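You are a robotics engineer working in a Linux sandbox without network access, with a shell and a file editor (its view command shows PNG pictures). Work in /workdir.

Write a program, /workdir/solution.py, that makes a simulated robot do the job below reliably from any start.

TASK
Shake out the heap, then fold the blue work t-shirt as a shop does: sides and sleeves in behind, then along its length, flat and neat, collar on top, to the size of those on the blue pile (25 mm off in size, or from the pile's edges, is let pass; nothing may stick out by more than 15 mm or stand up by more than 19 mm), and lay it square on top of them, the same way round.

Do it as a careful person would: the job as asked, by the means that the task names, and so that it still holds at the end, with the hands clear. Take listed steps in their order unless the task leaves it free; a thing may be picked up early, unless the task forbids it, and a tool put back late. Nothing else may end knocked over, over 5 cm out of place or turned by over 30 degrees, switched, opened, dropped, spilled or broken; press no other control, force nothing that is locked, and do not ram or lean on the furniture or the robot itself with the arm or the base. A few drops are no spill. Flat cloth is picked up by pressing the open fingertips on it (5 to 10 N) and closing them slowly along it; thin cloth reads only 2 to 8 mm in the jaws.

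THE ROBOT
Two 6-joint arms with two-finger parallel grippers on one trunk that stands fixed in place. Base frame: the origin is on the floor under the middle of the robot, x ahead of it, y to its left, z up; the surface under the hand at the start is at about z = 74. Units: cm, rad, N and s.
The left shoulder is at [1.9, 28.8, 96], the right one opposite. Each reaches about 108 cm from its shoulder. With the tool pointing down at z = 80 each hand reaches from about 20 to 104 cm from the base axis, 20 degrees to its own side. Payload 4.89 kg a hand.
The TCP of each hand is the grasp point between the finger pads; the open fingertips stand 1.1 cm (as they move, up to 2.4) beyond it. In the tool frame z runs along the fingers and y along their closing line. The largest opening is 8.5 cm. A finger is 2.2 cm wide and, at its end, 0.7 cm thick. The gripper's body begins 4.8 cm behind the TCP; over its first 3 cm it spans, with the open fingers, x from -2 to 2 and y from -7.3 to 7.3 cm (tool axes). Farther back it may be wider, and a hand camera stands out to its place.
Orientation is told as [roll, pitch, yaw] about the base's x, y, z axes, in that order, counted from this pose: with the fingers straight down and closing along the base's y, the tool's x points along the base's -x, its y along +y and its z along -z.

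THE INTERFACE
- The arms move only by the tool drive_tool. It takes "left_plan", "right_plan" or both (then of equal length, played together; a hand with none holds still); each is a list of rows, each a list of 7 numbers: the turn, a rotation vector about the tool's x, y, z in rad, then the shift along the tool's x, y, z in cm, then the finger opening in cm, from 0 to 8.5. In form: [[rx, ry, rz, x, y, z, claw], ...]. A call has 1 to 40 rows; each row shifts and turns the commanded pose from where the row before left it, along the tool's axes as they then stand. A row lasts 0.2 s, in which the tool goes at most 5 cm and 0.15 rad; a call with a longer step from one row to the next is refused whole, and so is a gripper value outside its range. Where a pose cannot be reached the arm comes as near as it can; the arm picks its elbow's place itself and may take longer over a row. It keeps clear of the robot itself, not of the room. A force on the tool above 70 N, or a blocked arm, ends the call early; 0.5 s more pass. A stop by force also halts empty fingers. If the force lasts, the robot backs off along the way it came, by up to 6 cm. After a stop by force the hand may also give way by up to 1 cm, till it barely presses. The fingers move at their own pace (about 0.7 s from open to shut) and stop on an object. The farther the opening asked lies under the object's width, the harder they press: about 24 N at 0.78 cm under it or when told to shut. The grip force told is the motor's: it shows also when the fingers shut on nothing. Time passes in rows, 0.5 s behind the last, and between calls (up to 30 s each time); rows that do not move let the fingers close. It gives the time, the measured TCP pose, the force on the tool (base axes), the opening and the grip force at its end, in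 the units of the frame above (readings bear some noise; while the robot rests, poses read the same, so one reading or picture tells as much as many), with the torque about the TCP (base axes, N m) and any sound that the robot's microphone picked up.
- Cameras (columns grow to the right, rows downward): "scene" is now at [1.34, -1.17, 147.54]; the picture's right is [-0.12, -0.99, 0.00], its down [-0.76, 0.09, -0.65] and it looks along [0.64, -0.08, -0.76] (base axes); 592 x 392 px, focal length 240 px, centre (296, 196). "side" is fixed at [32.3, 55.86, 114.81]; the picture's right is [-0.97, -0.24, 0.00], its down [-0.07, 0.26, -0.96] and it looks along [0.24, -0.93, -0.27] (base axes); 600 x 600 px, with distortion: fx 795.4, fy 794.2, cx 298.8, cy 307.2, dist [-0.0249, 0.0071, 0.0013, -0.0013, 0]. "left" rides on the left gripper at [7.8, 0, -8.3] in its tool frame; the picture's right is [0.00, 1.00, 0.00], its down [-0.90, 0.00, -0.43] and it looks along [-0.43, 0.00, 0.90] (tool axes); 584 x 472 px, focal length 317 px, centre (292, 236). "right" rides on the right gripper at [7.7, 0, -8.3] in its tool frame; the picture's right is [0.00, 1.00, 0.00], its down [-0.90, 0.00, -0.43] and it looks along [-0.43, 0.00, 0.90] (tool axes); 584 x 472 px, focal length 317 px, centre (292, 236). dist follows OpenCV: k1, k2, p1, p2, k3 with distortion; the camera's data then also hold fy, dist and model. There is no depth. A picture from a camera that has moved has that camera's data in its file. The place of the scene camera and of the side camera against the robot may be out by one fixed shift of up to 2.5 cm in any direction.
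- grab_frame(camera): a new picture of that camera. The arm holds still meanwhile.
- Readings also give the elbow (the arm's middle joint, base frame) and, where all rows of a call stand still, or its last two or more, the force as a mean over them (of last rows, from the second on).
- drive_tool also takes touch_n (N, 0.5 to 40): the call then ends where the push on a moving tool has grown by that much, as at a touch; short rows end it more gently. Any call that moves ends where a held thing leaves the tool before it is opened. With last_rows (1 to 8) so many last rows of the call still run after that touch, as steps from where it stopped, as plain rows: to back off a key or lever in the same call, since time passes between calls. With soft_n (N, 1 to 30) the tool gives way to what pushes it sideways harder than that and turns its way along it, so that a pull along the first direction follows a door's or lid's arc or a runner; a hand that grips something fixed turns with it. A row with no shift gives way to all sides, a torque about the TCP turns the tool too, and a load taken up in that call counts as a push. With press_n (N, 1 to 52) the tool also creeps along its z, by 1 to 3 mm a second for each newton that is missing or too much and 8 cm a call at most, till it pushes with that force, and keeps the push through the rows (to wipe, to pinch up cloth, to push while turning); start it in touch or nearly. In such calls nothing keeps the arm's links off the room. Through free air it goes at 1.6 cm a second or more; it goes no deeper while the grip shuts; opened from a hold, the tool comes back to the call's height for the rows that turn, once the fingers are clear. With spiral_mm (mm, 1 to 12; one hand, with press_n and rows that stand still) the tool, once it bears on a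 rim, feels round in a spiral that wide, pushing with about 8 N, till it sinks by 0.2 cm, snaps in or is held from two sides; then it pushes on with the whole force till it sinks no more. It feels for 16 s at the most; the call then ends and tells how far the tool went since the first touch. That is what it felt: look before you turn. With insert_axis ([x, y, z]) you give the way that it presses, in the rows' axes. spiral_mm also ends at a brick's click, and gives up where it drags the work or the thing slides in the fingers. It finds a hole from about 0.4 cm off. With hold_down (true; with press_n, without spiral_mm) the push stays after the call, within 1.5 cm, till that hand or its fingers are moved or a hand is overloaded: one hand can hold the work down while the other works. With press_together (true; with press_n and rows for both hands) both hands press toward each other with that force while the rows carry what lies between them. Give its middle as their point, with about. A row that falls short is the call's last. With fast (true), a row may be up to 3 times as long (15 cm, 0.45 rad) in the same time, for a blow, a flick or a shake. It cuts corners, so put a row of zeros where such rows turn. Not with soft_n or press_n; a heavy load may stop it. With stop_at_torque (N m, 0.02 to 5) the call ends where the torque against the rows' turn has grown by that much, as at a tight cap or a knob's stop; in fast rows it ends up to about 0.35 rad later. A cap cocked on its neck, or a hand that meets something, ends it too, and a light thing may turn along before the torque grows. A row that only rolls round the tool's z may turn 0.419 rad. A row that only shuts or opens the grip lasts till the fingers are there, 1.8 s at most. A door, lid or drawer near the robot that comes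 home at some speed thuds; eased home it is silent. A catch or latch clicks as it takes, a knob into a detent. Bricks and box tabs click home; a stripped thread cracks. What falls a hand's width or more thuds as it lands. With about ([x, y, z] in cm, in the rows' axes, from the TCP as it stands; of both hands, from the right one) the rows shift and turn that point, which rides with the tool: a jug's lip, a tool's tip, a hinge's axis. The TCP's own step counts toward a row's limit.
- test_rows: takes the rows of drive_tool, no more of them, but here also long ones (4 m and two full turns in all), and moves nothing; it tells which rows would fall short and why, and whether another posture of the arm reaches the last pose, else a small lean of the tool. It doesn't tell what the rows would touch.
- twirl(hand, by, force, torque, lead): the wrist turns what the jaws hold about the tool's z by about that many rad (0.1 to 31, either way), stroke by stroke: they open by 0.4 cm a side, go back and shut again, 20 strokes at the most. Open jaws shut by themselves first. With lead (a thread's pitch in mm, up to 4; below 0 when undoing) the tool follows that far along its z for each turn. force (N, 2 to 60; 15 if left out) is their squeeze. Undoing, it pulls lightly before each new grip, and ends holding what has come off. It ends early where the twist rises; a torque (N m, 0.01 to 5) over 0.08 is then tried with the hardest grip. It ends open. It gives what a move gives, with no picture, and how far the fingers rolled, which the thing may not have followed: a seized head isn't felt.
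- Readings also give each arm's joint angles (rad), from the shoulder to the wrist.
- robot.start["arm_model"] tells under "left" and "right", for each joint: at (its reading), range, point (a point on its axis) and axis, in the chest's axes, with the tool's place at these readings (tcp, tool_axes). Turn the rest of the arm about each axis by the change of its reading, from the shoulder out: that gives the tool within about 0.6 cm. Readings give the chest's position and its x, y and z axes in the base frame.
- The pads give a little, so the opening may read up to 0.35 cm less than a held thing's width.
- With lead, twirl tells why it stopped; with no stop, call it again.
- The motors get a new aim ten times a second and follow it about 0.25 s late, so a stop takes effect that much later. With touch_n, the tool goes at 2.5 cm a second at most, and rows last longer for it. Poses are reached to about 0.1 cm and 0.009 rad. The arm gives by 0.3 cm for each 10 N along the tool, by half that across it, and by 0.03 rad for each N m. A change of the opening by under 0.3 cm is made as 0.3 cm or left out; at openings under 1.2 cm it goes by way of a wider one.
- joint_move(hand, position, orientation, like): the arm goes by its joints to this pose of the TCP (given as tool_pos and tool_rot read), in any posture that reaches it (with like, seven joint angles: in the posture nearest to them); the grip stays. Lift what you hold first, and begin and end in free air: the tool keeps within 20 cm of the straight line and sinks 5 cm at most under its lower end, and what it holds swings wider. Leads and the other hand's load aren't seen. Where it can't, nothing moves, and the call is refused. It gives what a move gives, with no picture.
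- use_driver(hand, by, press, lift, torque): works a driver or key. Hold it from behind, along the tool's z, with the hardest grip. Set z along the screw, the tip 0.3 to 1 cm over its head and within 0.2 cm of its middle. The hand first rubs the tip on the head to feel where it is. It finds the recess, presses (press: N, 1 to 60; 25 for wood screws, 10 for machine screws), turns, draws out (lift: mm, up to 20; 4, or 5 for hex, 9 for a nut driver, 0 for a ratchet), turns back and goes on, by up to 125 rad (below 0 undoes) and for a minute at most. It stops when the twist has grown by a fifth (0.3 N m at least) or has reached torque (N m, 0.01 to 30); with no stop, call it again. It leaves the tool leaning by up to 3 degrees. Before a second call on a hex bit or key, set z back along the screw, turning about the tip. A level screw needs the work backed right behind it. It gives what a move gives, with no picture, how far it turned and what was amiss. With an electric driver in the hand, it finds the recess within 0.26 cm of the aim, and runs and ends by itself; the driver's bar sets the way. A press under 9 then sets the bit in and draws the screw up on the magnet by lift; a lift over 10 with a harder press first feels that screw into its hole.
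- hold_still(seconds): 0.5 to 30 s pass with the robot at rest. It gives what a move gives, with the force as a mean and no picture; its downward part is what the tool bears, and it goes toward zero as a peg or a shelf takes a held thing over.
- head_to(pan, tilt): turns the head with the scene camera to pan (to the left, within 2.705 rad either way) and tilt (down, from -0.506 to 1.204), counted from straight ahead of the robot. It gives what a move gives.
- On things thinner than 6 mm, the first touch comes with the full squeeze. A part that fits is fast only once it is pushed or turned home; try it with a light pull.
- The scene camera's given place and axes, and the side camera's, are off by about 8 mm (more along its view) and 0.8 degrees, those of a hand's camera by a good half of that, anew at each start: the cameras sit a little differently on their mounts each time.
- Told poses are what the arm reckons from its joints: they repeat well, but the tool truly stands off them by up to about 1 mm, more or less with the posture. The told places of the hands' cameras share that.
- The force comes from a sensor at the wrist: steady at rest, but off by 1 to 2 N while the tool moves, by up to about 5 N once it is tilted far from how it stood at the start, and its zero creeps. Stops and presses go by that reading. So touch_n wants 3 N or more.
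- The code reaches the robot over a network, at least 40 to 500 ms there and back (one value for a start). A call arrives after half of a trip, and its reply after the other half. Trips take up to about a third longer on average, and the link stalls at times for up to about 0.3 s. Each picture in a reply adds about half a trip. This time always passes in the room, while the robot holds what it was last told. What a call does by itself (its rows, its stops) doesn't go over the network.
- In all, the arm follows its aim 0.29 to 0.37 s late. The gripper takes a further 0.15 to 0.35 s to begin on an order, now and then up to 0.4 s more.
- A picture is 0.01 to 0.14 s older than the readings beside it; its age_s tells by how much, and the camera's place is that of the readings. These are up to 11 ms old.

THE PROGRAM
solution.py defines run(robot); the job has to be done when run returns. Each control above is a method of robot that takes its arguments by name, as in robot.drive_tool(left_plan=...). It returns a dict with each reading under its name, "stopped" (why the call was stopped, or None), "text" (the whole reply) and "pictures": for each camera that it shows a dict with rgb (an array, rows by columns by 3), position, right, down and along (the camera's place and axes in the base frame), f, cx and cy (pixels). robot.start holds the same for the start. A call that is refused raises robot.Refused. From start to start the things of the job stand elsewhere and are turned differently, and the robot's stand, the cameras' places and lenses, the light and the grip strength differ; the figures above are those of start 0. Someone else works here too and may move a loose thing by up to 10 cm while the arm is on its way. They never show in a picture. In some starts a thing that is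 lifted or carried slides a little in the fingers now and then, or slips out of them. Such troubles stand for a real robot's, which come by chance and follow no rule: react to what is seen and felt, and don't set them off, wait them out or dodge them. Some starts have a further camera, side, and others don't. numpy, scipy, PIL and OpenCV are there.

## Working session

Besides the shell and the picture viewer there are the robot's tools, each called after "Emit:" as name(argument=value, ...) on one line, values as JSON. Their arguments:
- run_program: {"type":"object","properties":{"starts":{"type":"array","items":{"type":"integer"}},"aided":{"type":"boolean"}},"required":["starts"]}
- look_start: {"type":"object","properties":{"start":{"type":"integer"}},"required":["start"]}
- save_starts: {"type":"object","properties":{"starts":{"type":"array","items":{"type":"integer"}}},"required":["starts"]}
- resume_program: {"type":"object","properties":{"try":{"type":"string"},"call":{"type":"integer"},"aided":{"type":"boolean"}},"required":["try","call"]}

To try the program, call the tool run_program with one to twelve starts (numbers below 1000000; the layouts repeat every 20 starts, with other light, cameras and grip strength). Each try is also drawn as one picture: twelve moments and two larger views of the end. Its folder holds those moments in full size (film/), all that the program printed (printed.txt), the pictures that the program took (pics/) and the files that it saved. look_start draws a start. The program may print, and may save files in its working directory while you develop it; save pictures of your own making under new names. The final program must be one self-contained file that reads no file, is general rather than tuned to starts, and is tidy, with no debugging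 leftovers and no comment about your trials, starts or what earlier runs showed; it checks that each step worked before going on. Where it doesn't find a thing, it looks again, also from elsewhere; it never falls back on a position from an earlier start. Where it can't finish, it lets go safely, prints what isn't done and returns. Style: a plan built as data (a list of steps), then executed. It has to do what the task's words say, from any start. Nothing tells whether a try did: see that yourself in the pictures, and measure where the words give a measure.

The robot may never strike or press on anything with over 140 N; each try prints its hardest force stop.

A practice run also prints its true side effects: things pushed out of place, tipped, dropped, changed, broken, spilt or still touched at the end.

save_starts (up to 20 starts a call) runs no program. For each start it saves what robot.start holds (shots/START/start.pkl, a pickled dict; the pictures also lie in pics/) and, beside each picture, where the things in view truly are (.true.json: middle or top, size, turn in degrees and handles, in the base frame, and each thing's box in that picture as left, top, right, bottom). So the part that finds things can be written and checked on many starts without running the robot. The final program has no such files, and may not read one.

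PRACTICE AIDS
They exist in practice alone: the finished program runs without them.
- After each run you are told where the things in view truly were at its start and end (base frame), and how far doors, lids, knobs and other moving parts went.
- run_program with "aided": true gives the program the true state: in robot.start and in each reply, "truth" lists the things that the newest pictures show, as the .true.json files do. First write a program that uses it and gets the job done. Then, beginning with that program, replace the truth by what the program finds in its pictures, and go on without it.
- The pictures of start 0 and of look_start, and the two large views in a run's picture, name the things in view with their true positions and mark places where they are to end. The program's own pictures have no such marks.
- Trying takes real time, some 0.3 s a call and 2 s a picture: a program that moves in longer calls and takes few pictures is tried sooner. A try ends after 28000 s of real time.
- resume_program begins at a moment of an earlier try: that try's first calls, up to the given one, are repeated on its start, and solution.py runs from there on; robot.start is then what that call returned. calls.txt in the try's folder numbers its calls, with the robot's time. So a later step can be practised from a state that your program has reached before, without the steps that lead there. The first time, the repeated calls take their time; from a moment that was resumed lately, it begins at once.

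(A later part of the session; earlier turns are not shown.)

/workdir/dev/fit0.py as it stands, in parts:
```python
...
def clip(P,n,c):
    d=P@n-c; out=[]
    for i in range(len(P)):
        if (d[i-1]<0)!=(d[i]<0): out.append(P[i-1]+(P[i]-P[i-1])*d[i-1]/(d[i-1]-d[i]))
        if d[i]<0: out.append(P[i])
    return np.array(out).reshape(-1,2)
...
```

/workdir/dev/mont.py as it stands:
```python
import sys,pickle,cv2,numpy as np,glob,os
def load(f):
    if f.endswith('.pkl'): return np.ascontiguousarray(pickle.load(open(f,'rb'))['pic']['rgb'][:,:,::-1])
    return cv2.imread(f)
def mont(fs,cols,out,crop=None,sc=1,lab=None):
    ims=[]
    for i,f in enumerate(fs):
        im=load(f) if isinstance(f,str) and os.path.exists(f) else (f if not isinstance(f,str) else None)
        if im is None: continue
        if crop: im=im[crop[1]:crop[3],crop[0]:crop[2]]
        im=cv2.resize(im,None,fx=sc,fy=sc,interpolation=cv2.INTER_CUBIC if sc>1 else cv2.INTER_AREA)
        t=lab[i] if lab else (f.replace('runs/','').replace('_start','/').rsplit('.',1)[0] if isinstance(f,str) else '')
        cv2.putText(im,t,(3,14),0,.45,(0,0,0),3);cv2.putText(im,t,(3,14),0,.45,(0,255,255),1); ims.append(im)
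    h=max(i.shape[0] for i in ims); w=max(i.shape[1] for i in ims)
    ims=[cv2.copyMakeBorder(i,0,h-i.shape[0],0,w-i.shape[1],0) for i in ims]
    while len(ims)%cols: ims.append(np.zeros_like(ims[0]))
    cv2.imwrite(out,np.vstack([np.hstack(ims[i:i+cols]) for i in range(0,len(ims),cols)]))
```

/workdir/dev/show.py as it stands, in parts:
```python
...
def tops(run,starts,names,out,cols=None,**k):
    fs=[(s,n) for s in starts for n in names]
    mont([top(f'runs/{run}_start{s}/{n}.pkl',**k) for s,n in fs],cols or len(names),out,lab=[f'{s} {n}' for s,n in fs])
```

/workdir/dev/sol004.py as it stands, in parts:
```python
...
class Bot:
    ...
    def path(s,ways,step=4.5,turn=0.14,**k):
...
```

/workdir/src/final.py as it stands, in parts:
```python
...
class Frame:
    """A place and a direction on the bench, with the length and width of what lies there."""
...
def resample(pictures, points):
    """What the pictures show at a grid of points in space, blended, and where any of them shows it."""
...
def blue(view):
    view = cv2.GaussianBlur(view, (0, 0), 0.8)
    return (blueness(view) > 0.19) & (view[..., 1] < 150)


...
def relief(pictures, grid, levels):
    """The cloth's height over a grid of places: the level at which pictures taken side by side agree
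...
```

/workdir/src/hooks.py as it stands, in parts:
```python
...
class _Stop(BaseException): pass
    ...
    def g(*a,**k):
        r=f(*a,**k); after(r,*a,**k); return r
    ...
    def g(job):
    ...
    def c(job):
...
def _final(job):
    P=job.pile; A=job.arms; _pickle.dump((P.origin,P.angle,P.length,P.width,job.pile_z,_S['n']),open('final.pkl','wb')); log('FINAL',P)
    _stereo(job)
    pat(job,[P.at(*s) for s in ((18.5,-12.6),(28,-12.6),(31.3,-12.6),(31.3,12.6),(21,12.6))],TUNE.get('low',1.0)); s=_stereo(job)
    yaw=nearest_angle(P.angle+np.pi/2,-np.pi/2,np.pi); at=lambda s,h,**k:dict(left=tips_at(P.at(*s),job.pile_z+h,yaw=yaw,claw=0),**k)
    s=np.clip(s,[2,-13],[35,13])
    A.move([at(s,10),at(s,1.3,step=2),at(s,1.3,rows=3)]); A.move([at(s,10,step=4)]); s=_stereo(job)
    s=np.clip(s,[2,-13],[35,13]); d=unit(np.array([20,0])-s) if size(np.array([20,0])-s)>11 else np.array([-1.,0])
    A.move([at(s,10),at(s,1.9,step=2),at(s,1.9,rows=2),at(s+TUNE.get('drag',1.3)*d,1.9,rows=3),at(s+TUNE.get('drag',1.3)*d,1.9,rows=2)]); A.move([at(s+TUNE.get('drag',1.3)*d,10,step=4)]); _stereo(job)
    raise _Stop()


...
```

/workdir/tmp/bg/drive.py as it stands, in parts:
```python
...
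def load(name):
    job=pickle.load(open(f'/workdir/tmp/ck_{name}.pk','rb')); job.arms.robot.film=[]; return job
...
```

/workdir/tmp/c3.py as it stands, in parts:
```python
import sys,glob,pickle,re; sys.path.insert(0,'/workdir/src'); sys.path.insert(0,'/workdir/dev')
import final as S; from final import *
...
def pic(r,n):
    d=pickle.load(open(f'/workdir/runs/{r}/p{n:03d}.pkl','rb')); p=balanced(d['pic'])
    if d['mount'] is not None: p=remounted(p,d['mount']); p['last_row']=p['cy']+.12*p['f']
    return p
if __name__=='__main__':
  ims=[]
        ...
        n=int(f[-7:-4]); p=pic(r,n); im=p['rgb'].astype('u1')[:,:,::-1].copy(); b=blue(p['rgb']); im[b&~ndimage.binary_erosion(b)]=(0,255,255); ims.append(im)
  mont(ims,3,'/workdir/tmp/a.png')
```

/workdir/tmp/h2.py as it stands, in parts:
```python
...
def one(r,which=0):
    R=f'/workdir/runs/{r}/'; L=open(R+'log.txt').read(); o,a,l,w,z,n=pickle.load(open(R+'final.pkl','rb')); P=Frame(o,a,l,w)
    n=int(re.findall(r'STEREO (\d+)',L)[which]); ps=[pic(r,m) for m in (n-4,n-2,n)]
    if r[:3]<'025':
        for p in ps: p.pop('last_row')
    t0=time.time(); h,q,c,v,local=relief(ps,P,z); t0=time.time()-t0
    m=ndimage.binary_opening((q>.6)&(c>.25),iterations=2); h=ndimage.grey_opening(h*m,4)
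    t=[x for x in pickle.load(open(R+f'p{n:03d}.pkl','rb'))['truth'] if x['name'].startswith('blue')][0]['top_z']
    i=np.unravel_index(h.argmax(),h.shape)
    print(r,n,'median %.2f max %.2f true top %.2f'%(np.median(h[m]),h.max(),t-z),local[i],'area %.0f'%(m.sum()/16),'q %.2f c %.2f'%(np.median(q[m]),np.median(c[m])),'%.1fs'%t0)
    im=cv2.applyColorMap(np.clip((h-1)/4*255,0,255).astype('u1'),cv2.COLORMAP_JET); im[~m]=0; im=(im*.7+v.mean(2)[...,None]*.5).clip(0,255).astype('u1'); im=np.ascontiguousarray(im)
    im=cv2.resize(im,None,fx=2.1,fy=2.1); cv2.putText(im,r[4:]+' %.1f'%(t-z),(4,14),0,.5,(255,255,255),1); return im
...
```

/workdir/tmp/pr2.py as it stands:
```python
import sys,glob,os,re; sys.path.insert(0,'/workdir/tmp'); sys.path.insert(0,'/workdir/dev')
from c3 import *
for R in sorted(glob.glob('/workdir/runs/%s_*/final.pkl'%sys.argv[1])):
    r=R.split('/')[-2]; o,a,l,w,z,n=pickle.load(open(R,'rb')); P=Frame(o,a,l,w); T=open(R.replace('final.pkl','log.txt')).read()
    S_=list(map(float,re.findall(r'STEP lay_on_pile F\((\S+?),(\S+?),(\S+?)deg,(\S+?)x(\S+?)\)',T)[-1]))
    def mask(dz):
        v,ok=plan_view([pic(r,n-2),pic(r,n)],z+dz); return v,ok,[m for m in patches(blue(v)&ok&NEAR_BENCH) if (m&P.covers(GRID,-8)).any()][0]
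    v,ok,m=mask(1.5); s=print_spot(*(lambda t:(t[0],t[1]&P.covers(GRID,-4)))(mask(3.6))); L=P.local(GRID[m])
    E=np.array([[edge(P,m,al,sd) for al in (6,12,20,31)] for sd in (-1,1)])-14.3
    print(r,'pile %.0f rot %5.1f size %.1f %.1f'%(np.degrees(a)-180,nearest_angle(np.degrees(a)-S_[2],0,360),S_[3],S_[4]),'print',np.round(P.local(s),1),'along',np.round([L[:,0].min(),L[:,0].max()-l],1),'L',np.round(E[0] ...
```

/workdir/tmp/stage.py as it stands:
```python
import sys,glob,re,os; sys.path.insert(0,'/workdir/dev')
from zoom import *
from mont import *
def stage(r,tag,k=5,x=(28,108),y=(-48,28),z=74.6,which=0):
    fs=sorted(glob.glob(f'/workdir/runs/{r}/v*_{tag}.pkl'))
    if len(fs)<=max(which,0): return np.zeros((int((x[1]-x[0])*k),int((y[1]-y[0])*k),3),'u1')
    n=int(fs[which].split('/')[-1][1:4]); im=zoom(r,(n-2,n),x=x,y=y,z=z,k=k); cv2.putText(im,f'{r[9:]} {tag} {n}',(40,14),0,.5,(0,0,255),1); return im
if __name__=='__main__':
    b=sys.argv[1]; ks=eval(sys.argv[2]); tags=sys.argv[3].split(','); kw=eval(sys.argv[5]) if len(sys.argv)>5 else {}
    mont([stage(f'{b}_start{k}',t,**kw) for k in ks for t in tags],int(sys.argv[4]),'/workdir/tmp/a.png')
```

Emit:
run_program(starts=[143,159,100,105,106,108,111,112,113,114,117,118], aided=true)

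```text
start 143: the program ran to its end; ended at 297 s after 121 calls; force stops 0; side effects: ws shirt is still touched; picture: runs/025_start143/film.png
truly, at the start (base frame, cm): blue work t-shirt middle [59.6, -7.5, 78.1], its own corners (two of the hem, then the upper outer ends) [[69.1, -6.2, 74.9], [58.8, -9.7, 74.1], [68.2, 3.2, 74.8], [67.2, -14.0, 74.1]], the middle of its top edge [49.0, -4.0, 74.4], 12% lying open
truly, at the end (base frame, cm): blue work t-shirt middle [46.2, -6.2, 131.3], its own corners (two of the hem, then the upper outer ends) [[43.0, 2.4, 116.0], [45.9, 37.7, 148.2], [47.5, 7.1, 101.1], [45.8, -42.9, 148.5]], the middle of its top edge [46.7, -26.8, 115.2], 15% lying open
Could not lay the shirt face down: a sleeve does not lie out
Could not take up the hem: the shirt has slipped from a hand

start 159: the program ran to its end; ended at 397 s after 173 calls; force stops 0; side effects: none; picture: runs/025_start159/film.png
truly, at the start (base frame, cm): blue work t-shirt middle [58.4, -4.5, 78.1], its own corners (two of the hem, then the upper outer ends) [[48.9, -5.8, 74.9], [59.2, -2.3, 74.1], [49.8, -15.2, 74.8], [50.8, 1.9, 74.1]], the middle of its top edge [69.0, -8.0, 74.4], 12% lying open
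truly, at the end (base frame, cm): blue work t-shirt middle [59.2, 45.0, 79.2], its own corners (two of the hem, then the upper outer ends) [[73.0, 48.3, 79.2], [68.1, 40.5, 79.4], [59.1, 39.0, 78.5], [58.5, 48.6, 78.6]], the middle of its top edge [77.0, 39.5, 78.2], 29% lying open; folded work t-shirt middle [60.7, 44.8, 76.9], turned -108.0 degrees; folded work t-shirt middle [60.7, 44.8, 74.9], turned -111.0 degrees

start 100: the program ran to its end; ended at 374 s after 171 calls; force stops 0; side effects: none; picture: runs/025_start100/film.png
truly, at the start (base frame, cm): blue work t-shirt middle [58.4, -4.5, 78.1], its own corners (two of the hem, then the upper outer ends) [[48.9, -5.8, 74.9], [59.2, -2.3, 74.1], [49.8, -15.2, 74.8], [50.8, 1.9, 74.1]], the middle of its top edge [69.0, -8.0, 74.4], 12% lying open; folded work t-shirt middle [55.9, 43.6, 76.9], turned -93.0 degrees; folded work t-shirt middle [56.4, 42.4, 74.9], turned -95.0 degrees
truly, at the end (base frame, cm): blue work t-shirt middle [55.0, 44.6, 79.1], its own corners (two of the hem, then the upper outer ends) [[66.2, 50.2, 78.9], [67.7, 38.0, 78.8], [60.4, 43.6, 78.4], [55.3, 48.3, 78.5]], the middle of its top edge [73.5, 44.7, 78.1], 30% lying open; folded work t-shirt middle [55.9, 43.6, 76.9], turned -93.0 degrees; folded work t-shirt middle [56.4, 42.4, 74.9], turned -95.0 degrees

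start 105: the program ran to its end; ended at 275 s after 131 calls; force stops 0; side effects: none; picture: runs/025_start105/film.png
truly, at the start (base frame, cm): blue work t-shirt middle [59.6, -7.5, 78.1], its own corners (two of the hem, then the upper outer ends) [[69.1, -6.2, 74.9], [58.8, -9.7, 74.1], [68.2, 3.2, 74.8], [67.2, -14.0, 74.1]], the middle of its top edge [49.0, -4.0, 74.4], 12% lying open; folded work t-shirt middle [55.9, 41.7, 76.9], turned -83.0 degrees; folded work t-shirt middle [56.4, 41.6, 74.9], turned -86.0 degrees
truly, at the end (base frame, cm): blue work t-shirt middle [69.0, -10.3, 74.4], its own corners (two of the hem, then the upper outer ends) [[100.7, 16.8, 76.6], [104.5, -26.4, 76.3], [52.1, -35.0, 75.1], [46.1, 17.5, 76.1]], the middle of its top edge [38.2, -15.5, 74.2], 89% lying open
Could not lay the shirt face down: a sleeve does not lie out
Could not lay the shirt face down: the shirt does not lie flat

start 106: the program ran to its end; ended at 344 s after 142 calls; force stops 0; side effects: ws shirt is still touched; picture: runs/025_start106/film.png
truly, at the start (base frame, cm): blue work t-shirt middle [59.4, -6.6, 78.6], its own corners (two of the hem, then the upper outer ends) [[69.2, -10.9, 74.2], [66.0, -9.0, 74.1], [69.0, -2.7, 77.0], [69.0, -4.1, 74.4]], the middle of its top edge [53.6, -4.5, 81.9], 12% lying open; folded work t-shirt middle [58.5, 43.1, 76.9], turned -95.0 degrees; folded work t-shirt middle [58.9, 41.7, 74.9], turned -98.0 degrees
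truly, at the end (base frame, cm): blue work t-shirt middle [46.3, -5.5, 133.5], its own corners (two of the hem, then the upper outer ends) [[49.3, 6.0, 120.1], [46.4, 35.5, 146.9], [45.3, 3.8, 103.0], [45.8, -36.8, 148.9]], the middle of its top edge [47.7, -26.8, 122.7], 15% lying open
Could not take up the hem: the shirt has slipped from a hand
Could not take up the hem: the shirt has slipped from a hand

start 108: the program ran to its end; ended at 370 s after 173 calls; force stops 0; side effects: none; picture: runs/025_start108/film.png
truly, at the start (base frame, cm): blue work t-shirt middle [58.4, -4.5, 78.1], its own corners (two of the hem, then the upper outer ends) [[48.9, -5.8, 74.9], [59.2, -2.3, 74.1], [49.8, -15.2, 74.8], [50.8, 1.9, 74.1]], the middle of its top edge [69.0, -8.0, 74.4], 12% lying open; folded work t-shirt middle [57.0, 40.7, 76.9], turned -85.0 degrees; folded work t-shirt middle [57.5, 40.5, 74.9], turned -87.0 degrees
truly, at the end (base frame, cm): blue work t-shirt middle [55.0, 40.4, 79.2], its own corners (two of the hem, then the upper outer ends) [[66.4, 46.9, 79.1], [67.5, 37.0, 79.8], [61.6, 40.2, 78.5], [54.8, 43.8, 78.4]], the middle of its top edge [74.1, 40.5, 78.1], 29% lying open; folded work t-shirt middle [57.0, 40.7, 76.9], turned -85.0 degrees; folded work t-shirt middle [57.5, 40.5, 74.9], turned -87.0 degrees

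start 111: the program ran to its end; ended at 372 s after 172 calls; force stops 0; side effects: none; picture: runs/025_start111/film.png
truly, at the start (base frame, cm): blue work t-shirt middle [59.6, -7.5, 78.1], its own corners (two of the hem, then the upper outer ends) [[69.1, -6.2, 74.9], [58.8, -9.7, 74.1], [68.2, 3.2, 74.8], [67.2, -14.0, 74.1]], the middle of its top edge [49.0, -4.0, 74.4], 12% lying open; folded work t-shirt middle [58.3, 42.4, 76.9], turned -95.0 degrees; folded work t-shirt middle [58.8, 41.1, 74.9], turned -98.0 degrees
truly, at the end (base frame, cm): blue work t-shirt middle [57.1, 43.0, 79.1], its own corners (two of the hem, then the upper outer ends) [[67.5, 45.8, 79.7], [66.8, 37.4, 78.7], [60.2, 40.0, 78.5], [56.1, 45.4, 79.1]], the middle of its top edge [76.2, 42.7, 78.1], 30% lying open; folded work t-shirt middle [58.3, 42.4, 76.9], turned -95.0 degrees; folded work t-shirt middle [58.8, 41.1, 74.9], turned -98.0 degrees

start 112: the program ran to its end; ended at 420 s after 171 calls; force stops 0; side effects: none; picture: runs/025_start112/film.png
truly, at the start (base frame, cm): blue work t-shirt middle [58.4, -4.5, 78.1], its own corners (two of the hem, then the upper outer ends) [[48.9, -5.8, 74.9], [59.2, -2.3, 74.1], [49.8, -15.2, 74.8], [50.8, 1.9, 74.1]], the middle of its top edge [69.0, -8.0, 74.4], 12% lying open; folded work t-shirt middle [58.3, 43.2, 76.9], turned -92.0 degrees; folded work t-shirt middle [58.9, 42.1, 74.9], turned -94.0 degrees
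truly, at the end (base frame, cm): blue work t-shirt middle [57.8, 43.5, 79.1], its own corners (two of the hem, then the upper outer ends) [[69.3, 49.7, 79.0], [68.7, 37.9, 78.8], [65.9, 42.3, 80.5], [57.3, 47.1, 79.6]], the middle of its top edge [76.4, 42.6, 78.1], 31% lying open; folded work t-shirt middle [58.3, 43.4, 76.9], turned -92.0 degrees; folded work t-shirt middle [58.9, 42.2, 74.9], turned -94.0 degrees

start 113: the program ran to its end; ended at 492 s after 217 calls; force stops 0; side effects: none; picture: runs/025_start113/film.png
truly, at the start (base frame, cm): blue work t-shirt middle [58.6, -5.4, 78.6], its own corners (two of the hem, then the upper outer ends) [[48.8, -1.1, 74.2], [52.0, -3.0, 74.1], [49.0, -9.3, 77.0], [49.0, -8.0, 74.4]], the middle of its top edge [64.4, -7.5, 81.9], 12% lying open; folded work t-shirt middle [58.1, 44.8, 76.9], turned -82.0 degrees; folded work t-shirt middle [58.5, 44.9, 74.9], turned -84.0 degrees
truly, at the end (base frame, cm): blue work t-shirt middle [57.3, 45.7, 79.1], its own corners (two of the hem, then the upper outer ends) [[66.1, 53.9, 78.6], [69.1, 42.8, 78.7], [58.3, 38.9, 79.9], [66.4, 49.5, 78.9]], the middle of its top edge [76.7, 48.0, 77.8], 31% lying open; folded work t-shirt middle [58.1, 44.8, 76.9], turned -82.0 degrees; folded work t-shirt middle [58.5, 44.9, 74.9], turned -84.0 degrees
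Could not lay the shirt face down: a sleeve does not lie out

start 114: the program ran to its end; ended at 463 s after 204 calls; force stops 0; side effects: none; picture: runs/025_start114/film.png
truly, at the start (base frame, cm): blue work t-shirt middle [59.4, -6.6, 78.6], its own corners (two of the hem, then the upper outer ends) [[69.2, -10.9, 74.2], [66.0, -9.0, 74.1], [69.0, -2.7, 77.0], [69.0, -4.1, 74.4]], the middle of its top edge [53.6, -4.5, 81.9], 12% lying open; folded work t-shirt middle [57.1, 41.7, 76.9], turned -84.0 degrees; folded work t-shirt middle [57.6, 41.4, 74.9], turned -87.0 degrees
truly, at the end (base frame, cm): blue work t-shirt middle [56.4, 41.1, 79.2], its own corners (two of the hem, then the upper outer ends) [[69.7, 50.1, 79.0], [68.4, 38.3, 79.8], [60.2, 37.4, 78.8], [57.4, 41.3, 78.6]], the middle of its top edge [74.0, 42.9, 78.1], 29% lying open; folded work t-shirt middle [57.1, 41.7, 76.9], turned -84.0 degrees; folded work t-shirt middle [57.6, 41.4, 74.9], turned -87.0 degrees
Could not shake out the heap: stopped in row 5 (right hand): the held thing left the tool; the commanded pose is now the measured one

start 117: the program ran to its end; ended at 385 s after 173 calls; force stops 0; side effects: none; picture: runs/025_start117/film.png
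truly, at the start (base frame, cm): blue work t-shirt middle [59.6, -7.5, 78.1], its own corners (two of the hem, then the upper outer ends) [[69.1, -6.2, 74.9], [58.8, -9.7, 74.1], [68.2, 3.2, 74.8], [67.2, -13.9, 74.1]], the middle of its top edge [49.0, -4.0, 74.4], 12% lying open; folded work t-shirt middle [57.4, 42.8, 76.9], turned -88.0 degrees; folded work t-shirt middle [58.0, 42.1, 74.9], turned -91.0 degrees
truly, at the end (base frame, cm): blue work t-shirt middle [55.6, 42.3, 79.1], its own corners (two of the hem, then the upper outer ends) [[67.1, 45.4, 79.5], [65.7, 34.9, 79.3], [63.1, 44.5, 78.7], [57.4, 43.6, 78.4]], the middle of its top edge [74.5, 44.0, 78.1], 31% lying open; folded work t-shirt middle [57.4, 42.8, 76.9], turned -88.0 degrees; folded work t-shirt middle [58.0, 42.1, 74.9], turned -91.0 degrees

start 118: the program ran to its end; ended at 363 s after 171 calls; force stops 0; side effects: none; picture: runs/025_start118/film.png
truly, at the start (base frame, cm): blue work t-shirt middle [58.4, -4.5, 78.1], its own corners (two of the hem, then the upper outer ends) [[48.9, -5.8, 74.9], [59.2, -2.3, 74.1], [49.8, -15.2, 74.8], [50.8, 1.9, 74.1]], the middle of its top edge [69.0, -8.0, 74.4], 12% lying open; folded work t-shirt middle [59.3, 43.8, 76.9], turned -82.0 degrees; folded work t-shirt middle [59.8, 43.9, 74.9], turned -85.0 degrees
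truly, at the end (base frame, cm): blue work t-shirt middle [57.5, 43.9, 79.1], its own corners (two of the hem, then the upper outer ends) [[66.0, 53.4, 79.1], [68.5, 43.2, 79.6], [67.2, 42.0, 79.0], [58.5, 46.6, 78.5]], the middle of its top edge [75.9, 47.2, 78.2], 32% lying open; folded work t-shirt middle [59.3, 43.8, 76.9], turned -82.0 degrees; folded work t-shirt middle [59.8, 43.9, 74.9], turned -85.0 degrees
```

```bash
cd /workdir; for d in runs/025_*; do echo "== $d $(grep VARIANT $d/log.txt)"; grep -E "SETBACK|CHECK|CRASH|CAP|STEREO|  print" $d/log.txt | cut -c1-110;  grep -E "collar" $d/log.txt | grep -v "F(7[0-9]\.[0-9],[345][0-9]" | cut -c1-52 | tr '\n' ' '; sed -n '/STEP lay_face_down/,$p' $d/log.txt | grep -E "pic left|STEP" | sed -E 's/#[0-9]+ pic left \[([0-9.]+),.*/\1/; s/STEP ([a-z_]+).*/\1/' | tr '\n' ' '; echo; done; python tmp/pr2.py 025
```

```text
== runs/025_start100 VARIANT {'low': 0.6, 'drag': 2.0}
  print [16.6,-0.4]
  print [15.0,-1.0]
STEREO 147 [33.2,-13.0] 2.1 true 4.45
STEREO 155 [14.5,-6.2] 1.9 true 4.05
STEREO 163 [13.2,-1.0] 1.5 true 3.85
STEREO 171 [16.0,-6.2] 1.3 true 3.75
  collar (F(35.4,-5.7,4.2deg,68.4x27.4),0.25) ((13.1   collar (F(102.0,-0.4,183.2deg,36.7x28.1),0.39) ((1 lay_face_down 77.3 fold_left 77.3 fold_right 79.0 fold_length 78.5 lay_on_pile 82.2 81.8 81.6 81.5 
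== runs/025_start105 VARIANT {'low': 1.1, 'drag': 1.3}
  print [16.4,-0.3]
CHECK FAILED lay_face_down a sleeve does not lie out
CHECK FAILED lay_face_down the shirt does not lie flat
CAP
lay_face_down 77.3 take_hem 77.0 turn_round lay_face_down 77.6 
== runs/025_start106 VARIANT {'low': 1.1, 'drag': 1.3}
  print [16.5,-0.2]
SETBACK take_hem the shirt has slipped from a hand
SETBACK take_hem the shirt has slipped from a hand
CAP

== runs/025_start108 VARIANT {'low': 1.1, 'drag': 1.3}
  print [16.5,-0.4]
  print [17.1,1.1]
STEREO 149 [19.0,-13.5] 1.4 true 3.83
STEREO 157 [16.2,0.5] 1.3 true 3.83
STEREO 165 [12.2,-8.5] 1.0 true 3.43
STEREO 173 [16.0,-6.5] 1.1 true 3.53
  collar (F(32.8,-8.7,4.9deg,69.0x27.7),0.56) ((13.5   collar (F(98.5,-2.7,182.9deg,36.0x29.2),0.47) ((14 lay_face_down 76.6 fold_left 77.8 fold_right 78.9 fold_length 78.4 lay_on_pile 81.7 81.7 81.3 81.4 
== runs/025_start111 VARIANT {'low': 0.6, 'drag': 2.0}
  print [16.4,-0.4]
  print [15.1,-0.8]
STEREO 148 [21.0,-14.0] 1.7 true 3.92
STEREO 156 [15.2,-4.2] 1.5 true 3.82
STEREO 164 [11.0,-7.2] 1.1 true 3.52
STEREO 172 [15.5,-0.5] 1.3 true 3.62
  collar (F(34.4,-8.5,7.3deg,68.2x27.1),0.38) ((12.8   collar (F(100.5,0.3,186.3deg,37.3x28.3),0.44) ((13 lay_face_down 77.0 fold_left 77.5 fold_right 79.4 fold_length 78.7 lay_on_pile 81.8 81.7 81.4 81.5 
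== runs/025_start112 VARIANT {'low': 0.6, 'drag': 2.0}
  print [16.5,-0.2]
  print [14.3,0.1]
STEREO 147 [13.2,-14.8] 1.7 true 4.01
STEREO 155 [10.8,-0.2] 1.6 true 3.91
STEREO 163 [15.2,-6.2] 1.5 true 3.91
STEREO 171 [15.8,-5.5] 1.2 true 3.71
  collar (F(35.3,-6.4,4.2deg,68.4x27.4),0.2) ((12.8,   collar (F(102.1,-0.7,186.2deg,36.8x28.2),0.36) ((1 lay_face_down 76.5 fold_left 79.1 fold_right 78.7 fold_length 78.2 lay_on_pile 81.7 81.6 81.6 81.4 
== runs/025_start113 VARIANT {'low': 1.1, 'drag': 1.3}
  print [16.5,-0.5]
CHECK FAILED lay_face_down a sleeve does not lie out
  print [13.6,-1.3]
STEREO 193 [17.0,6.0] 1.8 true 4.02
STEREO 201 [16.2,6.2] 1.8 true 3.92
STEREO 209 [17.0,6.2] 1.6 true 3.72
STEREO 217 [24.2,8.5] 1.6 true 3.72
  collar (F(34.8,-8.0,3.5deg,68.4x28.2),0.39) ((13.1   collar (F(100.3,-2.9,183.5deg,37.1x29.9),0.83) ((1 lay_face_down 77.5 take_hem 77.2 turn_round lay_face_down 76.4 fold_left 77.9 fold_right 78.8 fold_length 78.2 lay_on_pile 81.9 81.8 81.6 81.6 
== runs/025_start114 VARIANT {'low': 0.6, 'drag': 2.0}
  print [16.4,-0.4]
SETBACK shake_out stopped in row 5 (right hand): the held thing left the tool; the commanded pose is now the m
CHECK FAILED fold_length the folded shirt is not the size of the pile
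  print [15.2,0.7]
STEREO 180 [15.0,3.2] 2.5 true 4.9
STEREO 188 [14.8,3.5] 2.6 true 4.9
STEREO 196 [15.2,4.0] 2.0 true 4.4
STEREO 204 [14.0,3.0] 1.8 true 4.2
  collar (F(36.2,-11.8,2.8deg,68.7x26.4),0.22) ((13.   collar (F(100.8,-8.0,182.3deg,34.4x27.5),0.65) ((1 lay_face_down 76.7 fold_left 78.6 fold_right 79.1 fold_length 79.6 lay_on_pile 82.7 82.2 82.0 
== runs/025_start117 VARIANT {'low': 0.6, 'drag': 2.0}
  print [16.6,-0.3]
  print [16.0,-0.6]
STEREO 149 [17.8,9.8] 1.2 true 4.0
STEREO 157 [20.2,8.8] 1.0 true 3.7
STEREO 165 [14.8,-2.0] 1.0 true 3.7
STEREO 173 [10.2,-5.8] 0.7 true 3.5
  collar (F(35.5,-11.0,7.8deg,67.7x27.1),0.56) ((12.   collar (F(101.3,-2.0,188.3deg,36.6x29.0),0.36) ((1 lay_face_down 76.8 fold_left 77.8 fold_right 78.6 fold_length 78.1 lay_on_pile 81.7 81.4 81.2 
== runs/025_start118 VARIANT {'low': 1.1, 'drag': 1.3}
  print [16.5,-0.4]
  print [15.1,-0.5]
STEREO 147 [31.5,13.8] 1.8 true 4.0
STEREO 155 [16.0,-5.0] 1.5 true 3.8
STEREO 163 [11.5,3.0] 1.1 true 3.7
STEREO 171 [15.5,-14.8] 0.9 true 3.7
  collar (F(34.8,-9.8,3.4deg,69.0x28.0),0.21) ((13.4   collar (F(100.0,-6.0,180.9deg,36.8x29.9),0.61) ((1 lay_face_down 76.8 fold_left 78.3 fold_right 77.6 fold_length 78.2 lay_on_pile 81.8 81.6 81.5 81.5 
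== runs/025_start143 VARIANT {'low': 0.6, 'drag': 2.0}
  print [16.5,-0.4]
CHECK FAILED lay_face_down a sleeve does not lie out
SETBACK take_hem the shirt has slipped from a hand
CAP
lay_face_down 77.5 take_hem 83.9 take_hem 77.5 
== runs/025_start159 VARIANT {'low': 1.1, 'drag': 1.3}
  print [16.4,-0.4]
  print [15.9,0.2]
STEREO 149 [31.8,11.0] 1.8 true 4.51
STEREO 157 [14.0,6.5] 1.9 true 4.31
STEREO 165 [32.0,10.8] 1.8 true 4.21
STEREO 173 [16.5,-5.5] 1.3 true 3.81
  collar (F(34.7,-6.1,0.1deg,69.0x27.0),0.22) ((12.9   collar (F(101.3,-4.9,180.1deg,36.0x28.1),0.33) ((1 lay_face_down 76.5 fold_left 77.2 fold_right 79.0 fold_length 78.8 lay_on_pile 82.4 82.2 82.1 81.7 
025_start100 pile -3 rot  -6.2 size 36.7 28.1 print [15.1 -0.9] along [-1.2  0.1] L [ 1.3  1.5  0.5 -0. ] R [-1.  -1.  -0.8 -0.3]
025_start108 pile 5 rot   2.1 size 36.0 29.2 print [17.2  1. ] along [0.3 0.6] L [ 0.   0.6  0.  -0. ] R [0.  0.3 0.5 0.1]
025_start111 pile -6 rot -11.8 size 37.3 28.3 print [15.2 -0.8] along [-1.2  0.5] L [0.1 0.3 0.3 0. ] R [-0.3 -0.5 -0.2 -0.3]
025_start112 pile -2 rot  -8.2 size 36.8 28.2 print [14.4  0.1] along [-1.8 -0.5] L [ 0.7  0.6  0.3 -0.3] R [-0.4 -0.4 -0.4 -0.5]
025_start113 pile 8 rot   4.5 size 37.1 29.9 print [13.7 -1.3] along [-1.4  0.4] L [1.6 2.1 1.5 0.4] R [-1.  -1.  -0.2  0.4]
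025_start114 pile 6 rot   3.7 size 34.4 27.5 print [15.3  0.6] along [-0.4 -0.7] L [-0.2 -0.4 -0.8 -1.2] R [-0.2  0.2  0.  -0.5]
025_start117 pile 2 rot  -6.8 size 36.6 29.0 print [16.1 -0.6] along [-0.7  0.4] L [0.1 0.1 0.5 0.3] R [0.3 0.4 0.2 0.1]
025_start118 pile 8 rot   7.1 size 36.8 29.9 print [15.2 -0.5] along [-0.5  0.8] L [1.  1.1 0.9 0.6] R [-0.5 -0.3  0.3  0.6]
025_start159 pile -19 rot -19.1 size 36.0 28.1 print [15.9  0.2] along [-0.7 -0.1] L [-1.1 -0.6 -0.3 -0.9] R [-0.5 -0.2 -0.1  0. ]
```

```bash
cd /workdir; cat > tmp/h3.py <<'E'
import sys,glob,os,re,time; sys.path.insert(0,'/workdir/tmp'); sys.path.insert(0,'/workdir/dev')
from c3 import *
from multiprocessing import Pool
def one(r):
    R=f'/workdir/runs/{r}/'; L=open(R+'log.txt').read(); o,a,l,w,z,n=pickle.load(open(R+'final.pkl','rb')); P=Frame(o,a,l,w); out=[]; tops=[]
    places=np.dstack(np.meshgrid(np.arange(-3,40,.25),np.arange(-18,18,.25),indexing='ij')); XY=P.origin+places@P.axes
    for n in map(int,re.findall(r'STEREO (\d+)',L)):
        ps=[pic(r,m) for m in (n-4,n-2,n)]; h=relief(ps,XY,z+np.arange(.6,6.5,.1))-z; m=np.isfinite(h); v=resample([ps[1]],np.insert(XY,2,z+2.3,axis=2))[0]
        t=[x for x in pickle.load(open(R+f'p{n:03d}.pkl','rb'))['truth'] if x['name'].startswith('blue')][0]['top_z']
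        im=cv2.applyColorMap(np.clip((np.nan_to_num(h)-1)/4*255,0,255).astype('u1'),cv2.COLORMAP_JET); im[~m]=0; im=np.ascontiguousarray((im*.7+v.mean(2)[...,None]*.5).clip(0,255).astype('u1'))
        im=cv2.resize(im,None,fx=1.5,fy=1.5); cv2.putText(im,r[9:]+' %.1f %.1f %.1f'%(t-z,np.nanmax(h),np.nanmedian(h)),(4,14),0,.5,(255,255,255),1); out.append(im)
        k=6; A,C=np.meshgrid(np.arange(-3,40,1/k),np.arange(-18,18,1/k),indexing='ij'); v,ok=resample([ps[1]],np.dstack([P.origin+np.dstack([A,C])@P.axes,A*0+z+2])); b=blue(v); g=v.mean(2); mm=np.median(g[b])
        im=np.where(b[...,None],np.clip(128+(g-mm)/mm*128*2,0,255)[...,None]*[1,.95,.85],v[...,::-1]).clip(0,255).astype('u1').copy()
        if not tops: b0=ndimage.binary_fill_holes(b)
        else: im[b0&~ndimage.binary_erosion(b0)]=(0,0,255)
        tops.append(im)
    return out+[tops[0],tops[-1]]
if __name__=='__main__':
    o=Pool(4).map(one,[f.split('/')[-2] for f in sorted(glob.glob('/workdir/runs/025_*/final.pkl'))])
    mont([x[k] for k in range(4) for x in o],len(o),'/workdir/tmp/a.png'); mont([x[k] for k in (4,5) for x in o],len(o),'/workdir/tmp/b.png')
E
python tmp/h3.py; python - <<'E'
import sys; sys.path.insert(0,'/workdir/tmp')
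from stage import *
kw=dict(k=5,y=(-50,32))
mont([stage('025_start105','lay_face_down',which=0,**kw),stage('025_start105','lay_face_down',which=1,**kw),stage('025_start113','lay_face_down',which=0,**kw),stage('025_start143','lay_face_down',which=0,**kw)],4,'/workdir/tmp/c.png')
E
for k in 105 113 143 106; do grep -E "STEP|edges|hang |SETBACK|CHECK|recheck" runs/025_start$k/log.txt | cut -c1-170; echo; done
```

```text
STEP find_pile None
STEP shake_out None
  hang 37.5 False 68.71 print False
STEP take_hem None
  hang 57.0 False 61.97 print False
  hang 67.5 True 45.87 print False
STEP turn_round None
STEP lay_face_down None
CHECK FAILED lay_face_down a sleeve does not lie out
  edges F(34.6,-12.3,6.3deg,68.6x0.0) ((22.6,20.7),(26.5,23.4),(29.3,24.1),(26.7,23.7),(23.7,21.6),(23.6,22.3),(23.7,22.6),(23.1,22.8),(22.4,22.5))
recheck failed turn_round the shirt does not hang open from its hem
STEP take_hem F(34.6,-12.3,6.3deg,68.6x0.0)
  hang 66.75 False 41.86 print False
  hang 66.25 True 45.76 print False
STEP turn_round F(34.6,-12.3,6.3deg,68.6x0.0)
STEP lay_face_down F(34.6,-12.3,6.3deg,68.6x0.0)
CHECK FAILED lay_face_down the shirt does not lie flat
  edges F(37.0,-1.2,-5.3deg,66.3x0.0) ((20.5,25.7),(20.0,31.1),(19.3,38.0),(16.2,35.1),(18.2,31.3),(19.9,28.1),(21.5,26.1),(23.2,24.6),(11.4,23.2))

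STEP find_pile None
STEP shake_out None
  hang 47.0 False 78.78 print True
STEP take_hem None
  hang 65.5 False 43.81 print False
  hang 71.75 True 44.99 print True
STEP turn_round None
  hang 71.75 True 47.49 print False
STEP lay_face_down None
CHECK FAILED lay_face_down a sleeve does not lie out
  edges F(34.4,-8.3,5.0deg,68.2x0.0) ((20.4,22.0),(25.6,28.1),(24.9,26.6),(24.6,23.8),(22.9,23.6),(22.8,23.7),(23.0,23.9),(23.3,23.9),(23.9,23.4))
recheck failed turn_round the shirt does not hang open from its hem
STEP take_hem F(34.4,-8.3,5.0deg,68.2x0.0)
  hang 59.5 False 55.66 print False
  hang 66.75 True 45.91 print False
STEP turn_round F(34.4,-8.3,5.0deg,68.2x0.0)
STEP lay_face_down F(34.4,-8.3,5.0deg,68.2x0.0)
  edges F(34.4,-9.2,4.5deg,68.2x0.0) ((22.9,21.8),(28.9,28.8),(28.4,28.3),(25.5,24.6),(23.8,23.3),(23.7,23.5),(23.6,23.6),(23.4,23.7),(23.5,23.2))
STEP fold_left F(34.4,-9.2,4.5deg,68.2x0.0)
  edges F(34.4,-9.2,4.5deg,68.2x0.0) ((14.7,21.2),(14.6,27.8),(14.6,28.1),(14.6,24.4),(14.8,22.3),(14.9,22.2),(15.0,22.0),(14.8,22.0),(14.3,21.4))
STEP fold_right F(34.4,-9.2,4.5deg,68.2x0.0)
STEP fold_length F(34.8,-8.0,3.5deg,68.4x28.2)
STEP lay_on_pile F(100.3,-2.9,183.5deg,37.1x29.9)

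STEP find_pile None
STEP shake_out None
  hang 37.0 False 75.11 print False
STEP take_hem None
  hang 71.25 True 48.81 print False
STEP turn_round None
STEP lay_face_down None
CHECK FAILED lay_face_down a sleeve does not lie out
  edges F(36.1,-7.1,1.6deg,67.6x0.0) ((22.7,20.3),(28.0,25.7),(29.9,25.4),(27.9,24.4),(23.4,21.9),(23.4,22.3),(23.7,23.1),(23.7,23.5),(23.6,23.7))
recheck failed turn_round the shirt does not hang open from its hem
STEP take_hem F(36.1,-7.1,1.6deg,67.6x0.0)
SETBACK take_hem the shirt has slipped from a hand
STEP take_hem F(36.1,-7.1,1.6deg,67.6x0.0)
  hang 54.25 False 62.29 print False
  hang 44.75 False 79.76 print True

STEP find_pile None
STEP shake_out None
  hang 49.25 False 79.69 print False
STEP take_hem None
SETBACK take_hem the shirt has slipped from a hand
STEP take_hem None
  hang 55.25 False 46.79 print False
SETBACK take_hem the shirt has slipped from a hand
STEP shake_out None
  hang 47.25 False 73.04 print True
```

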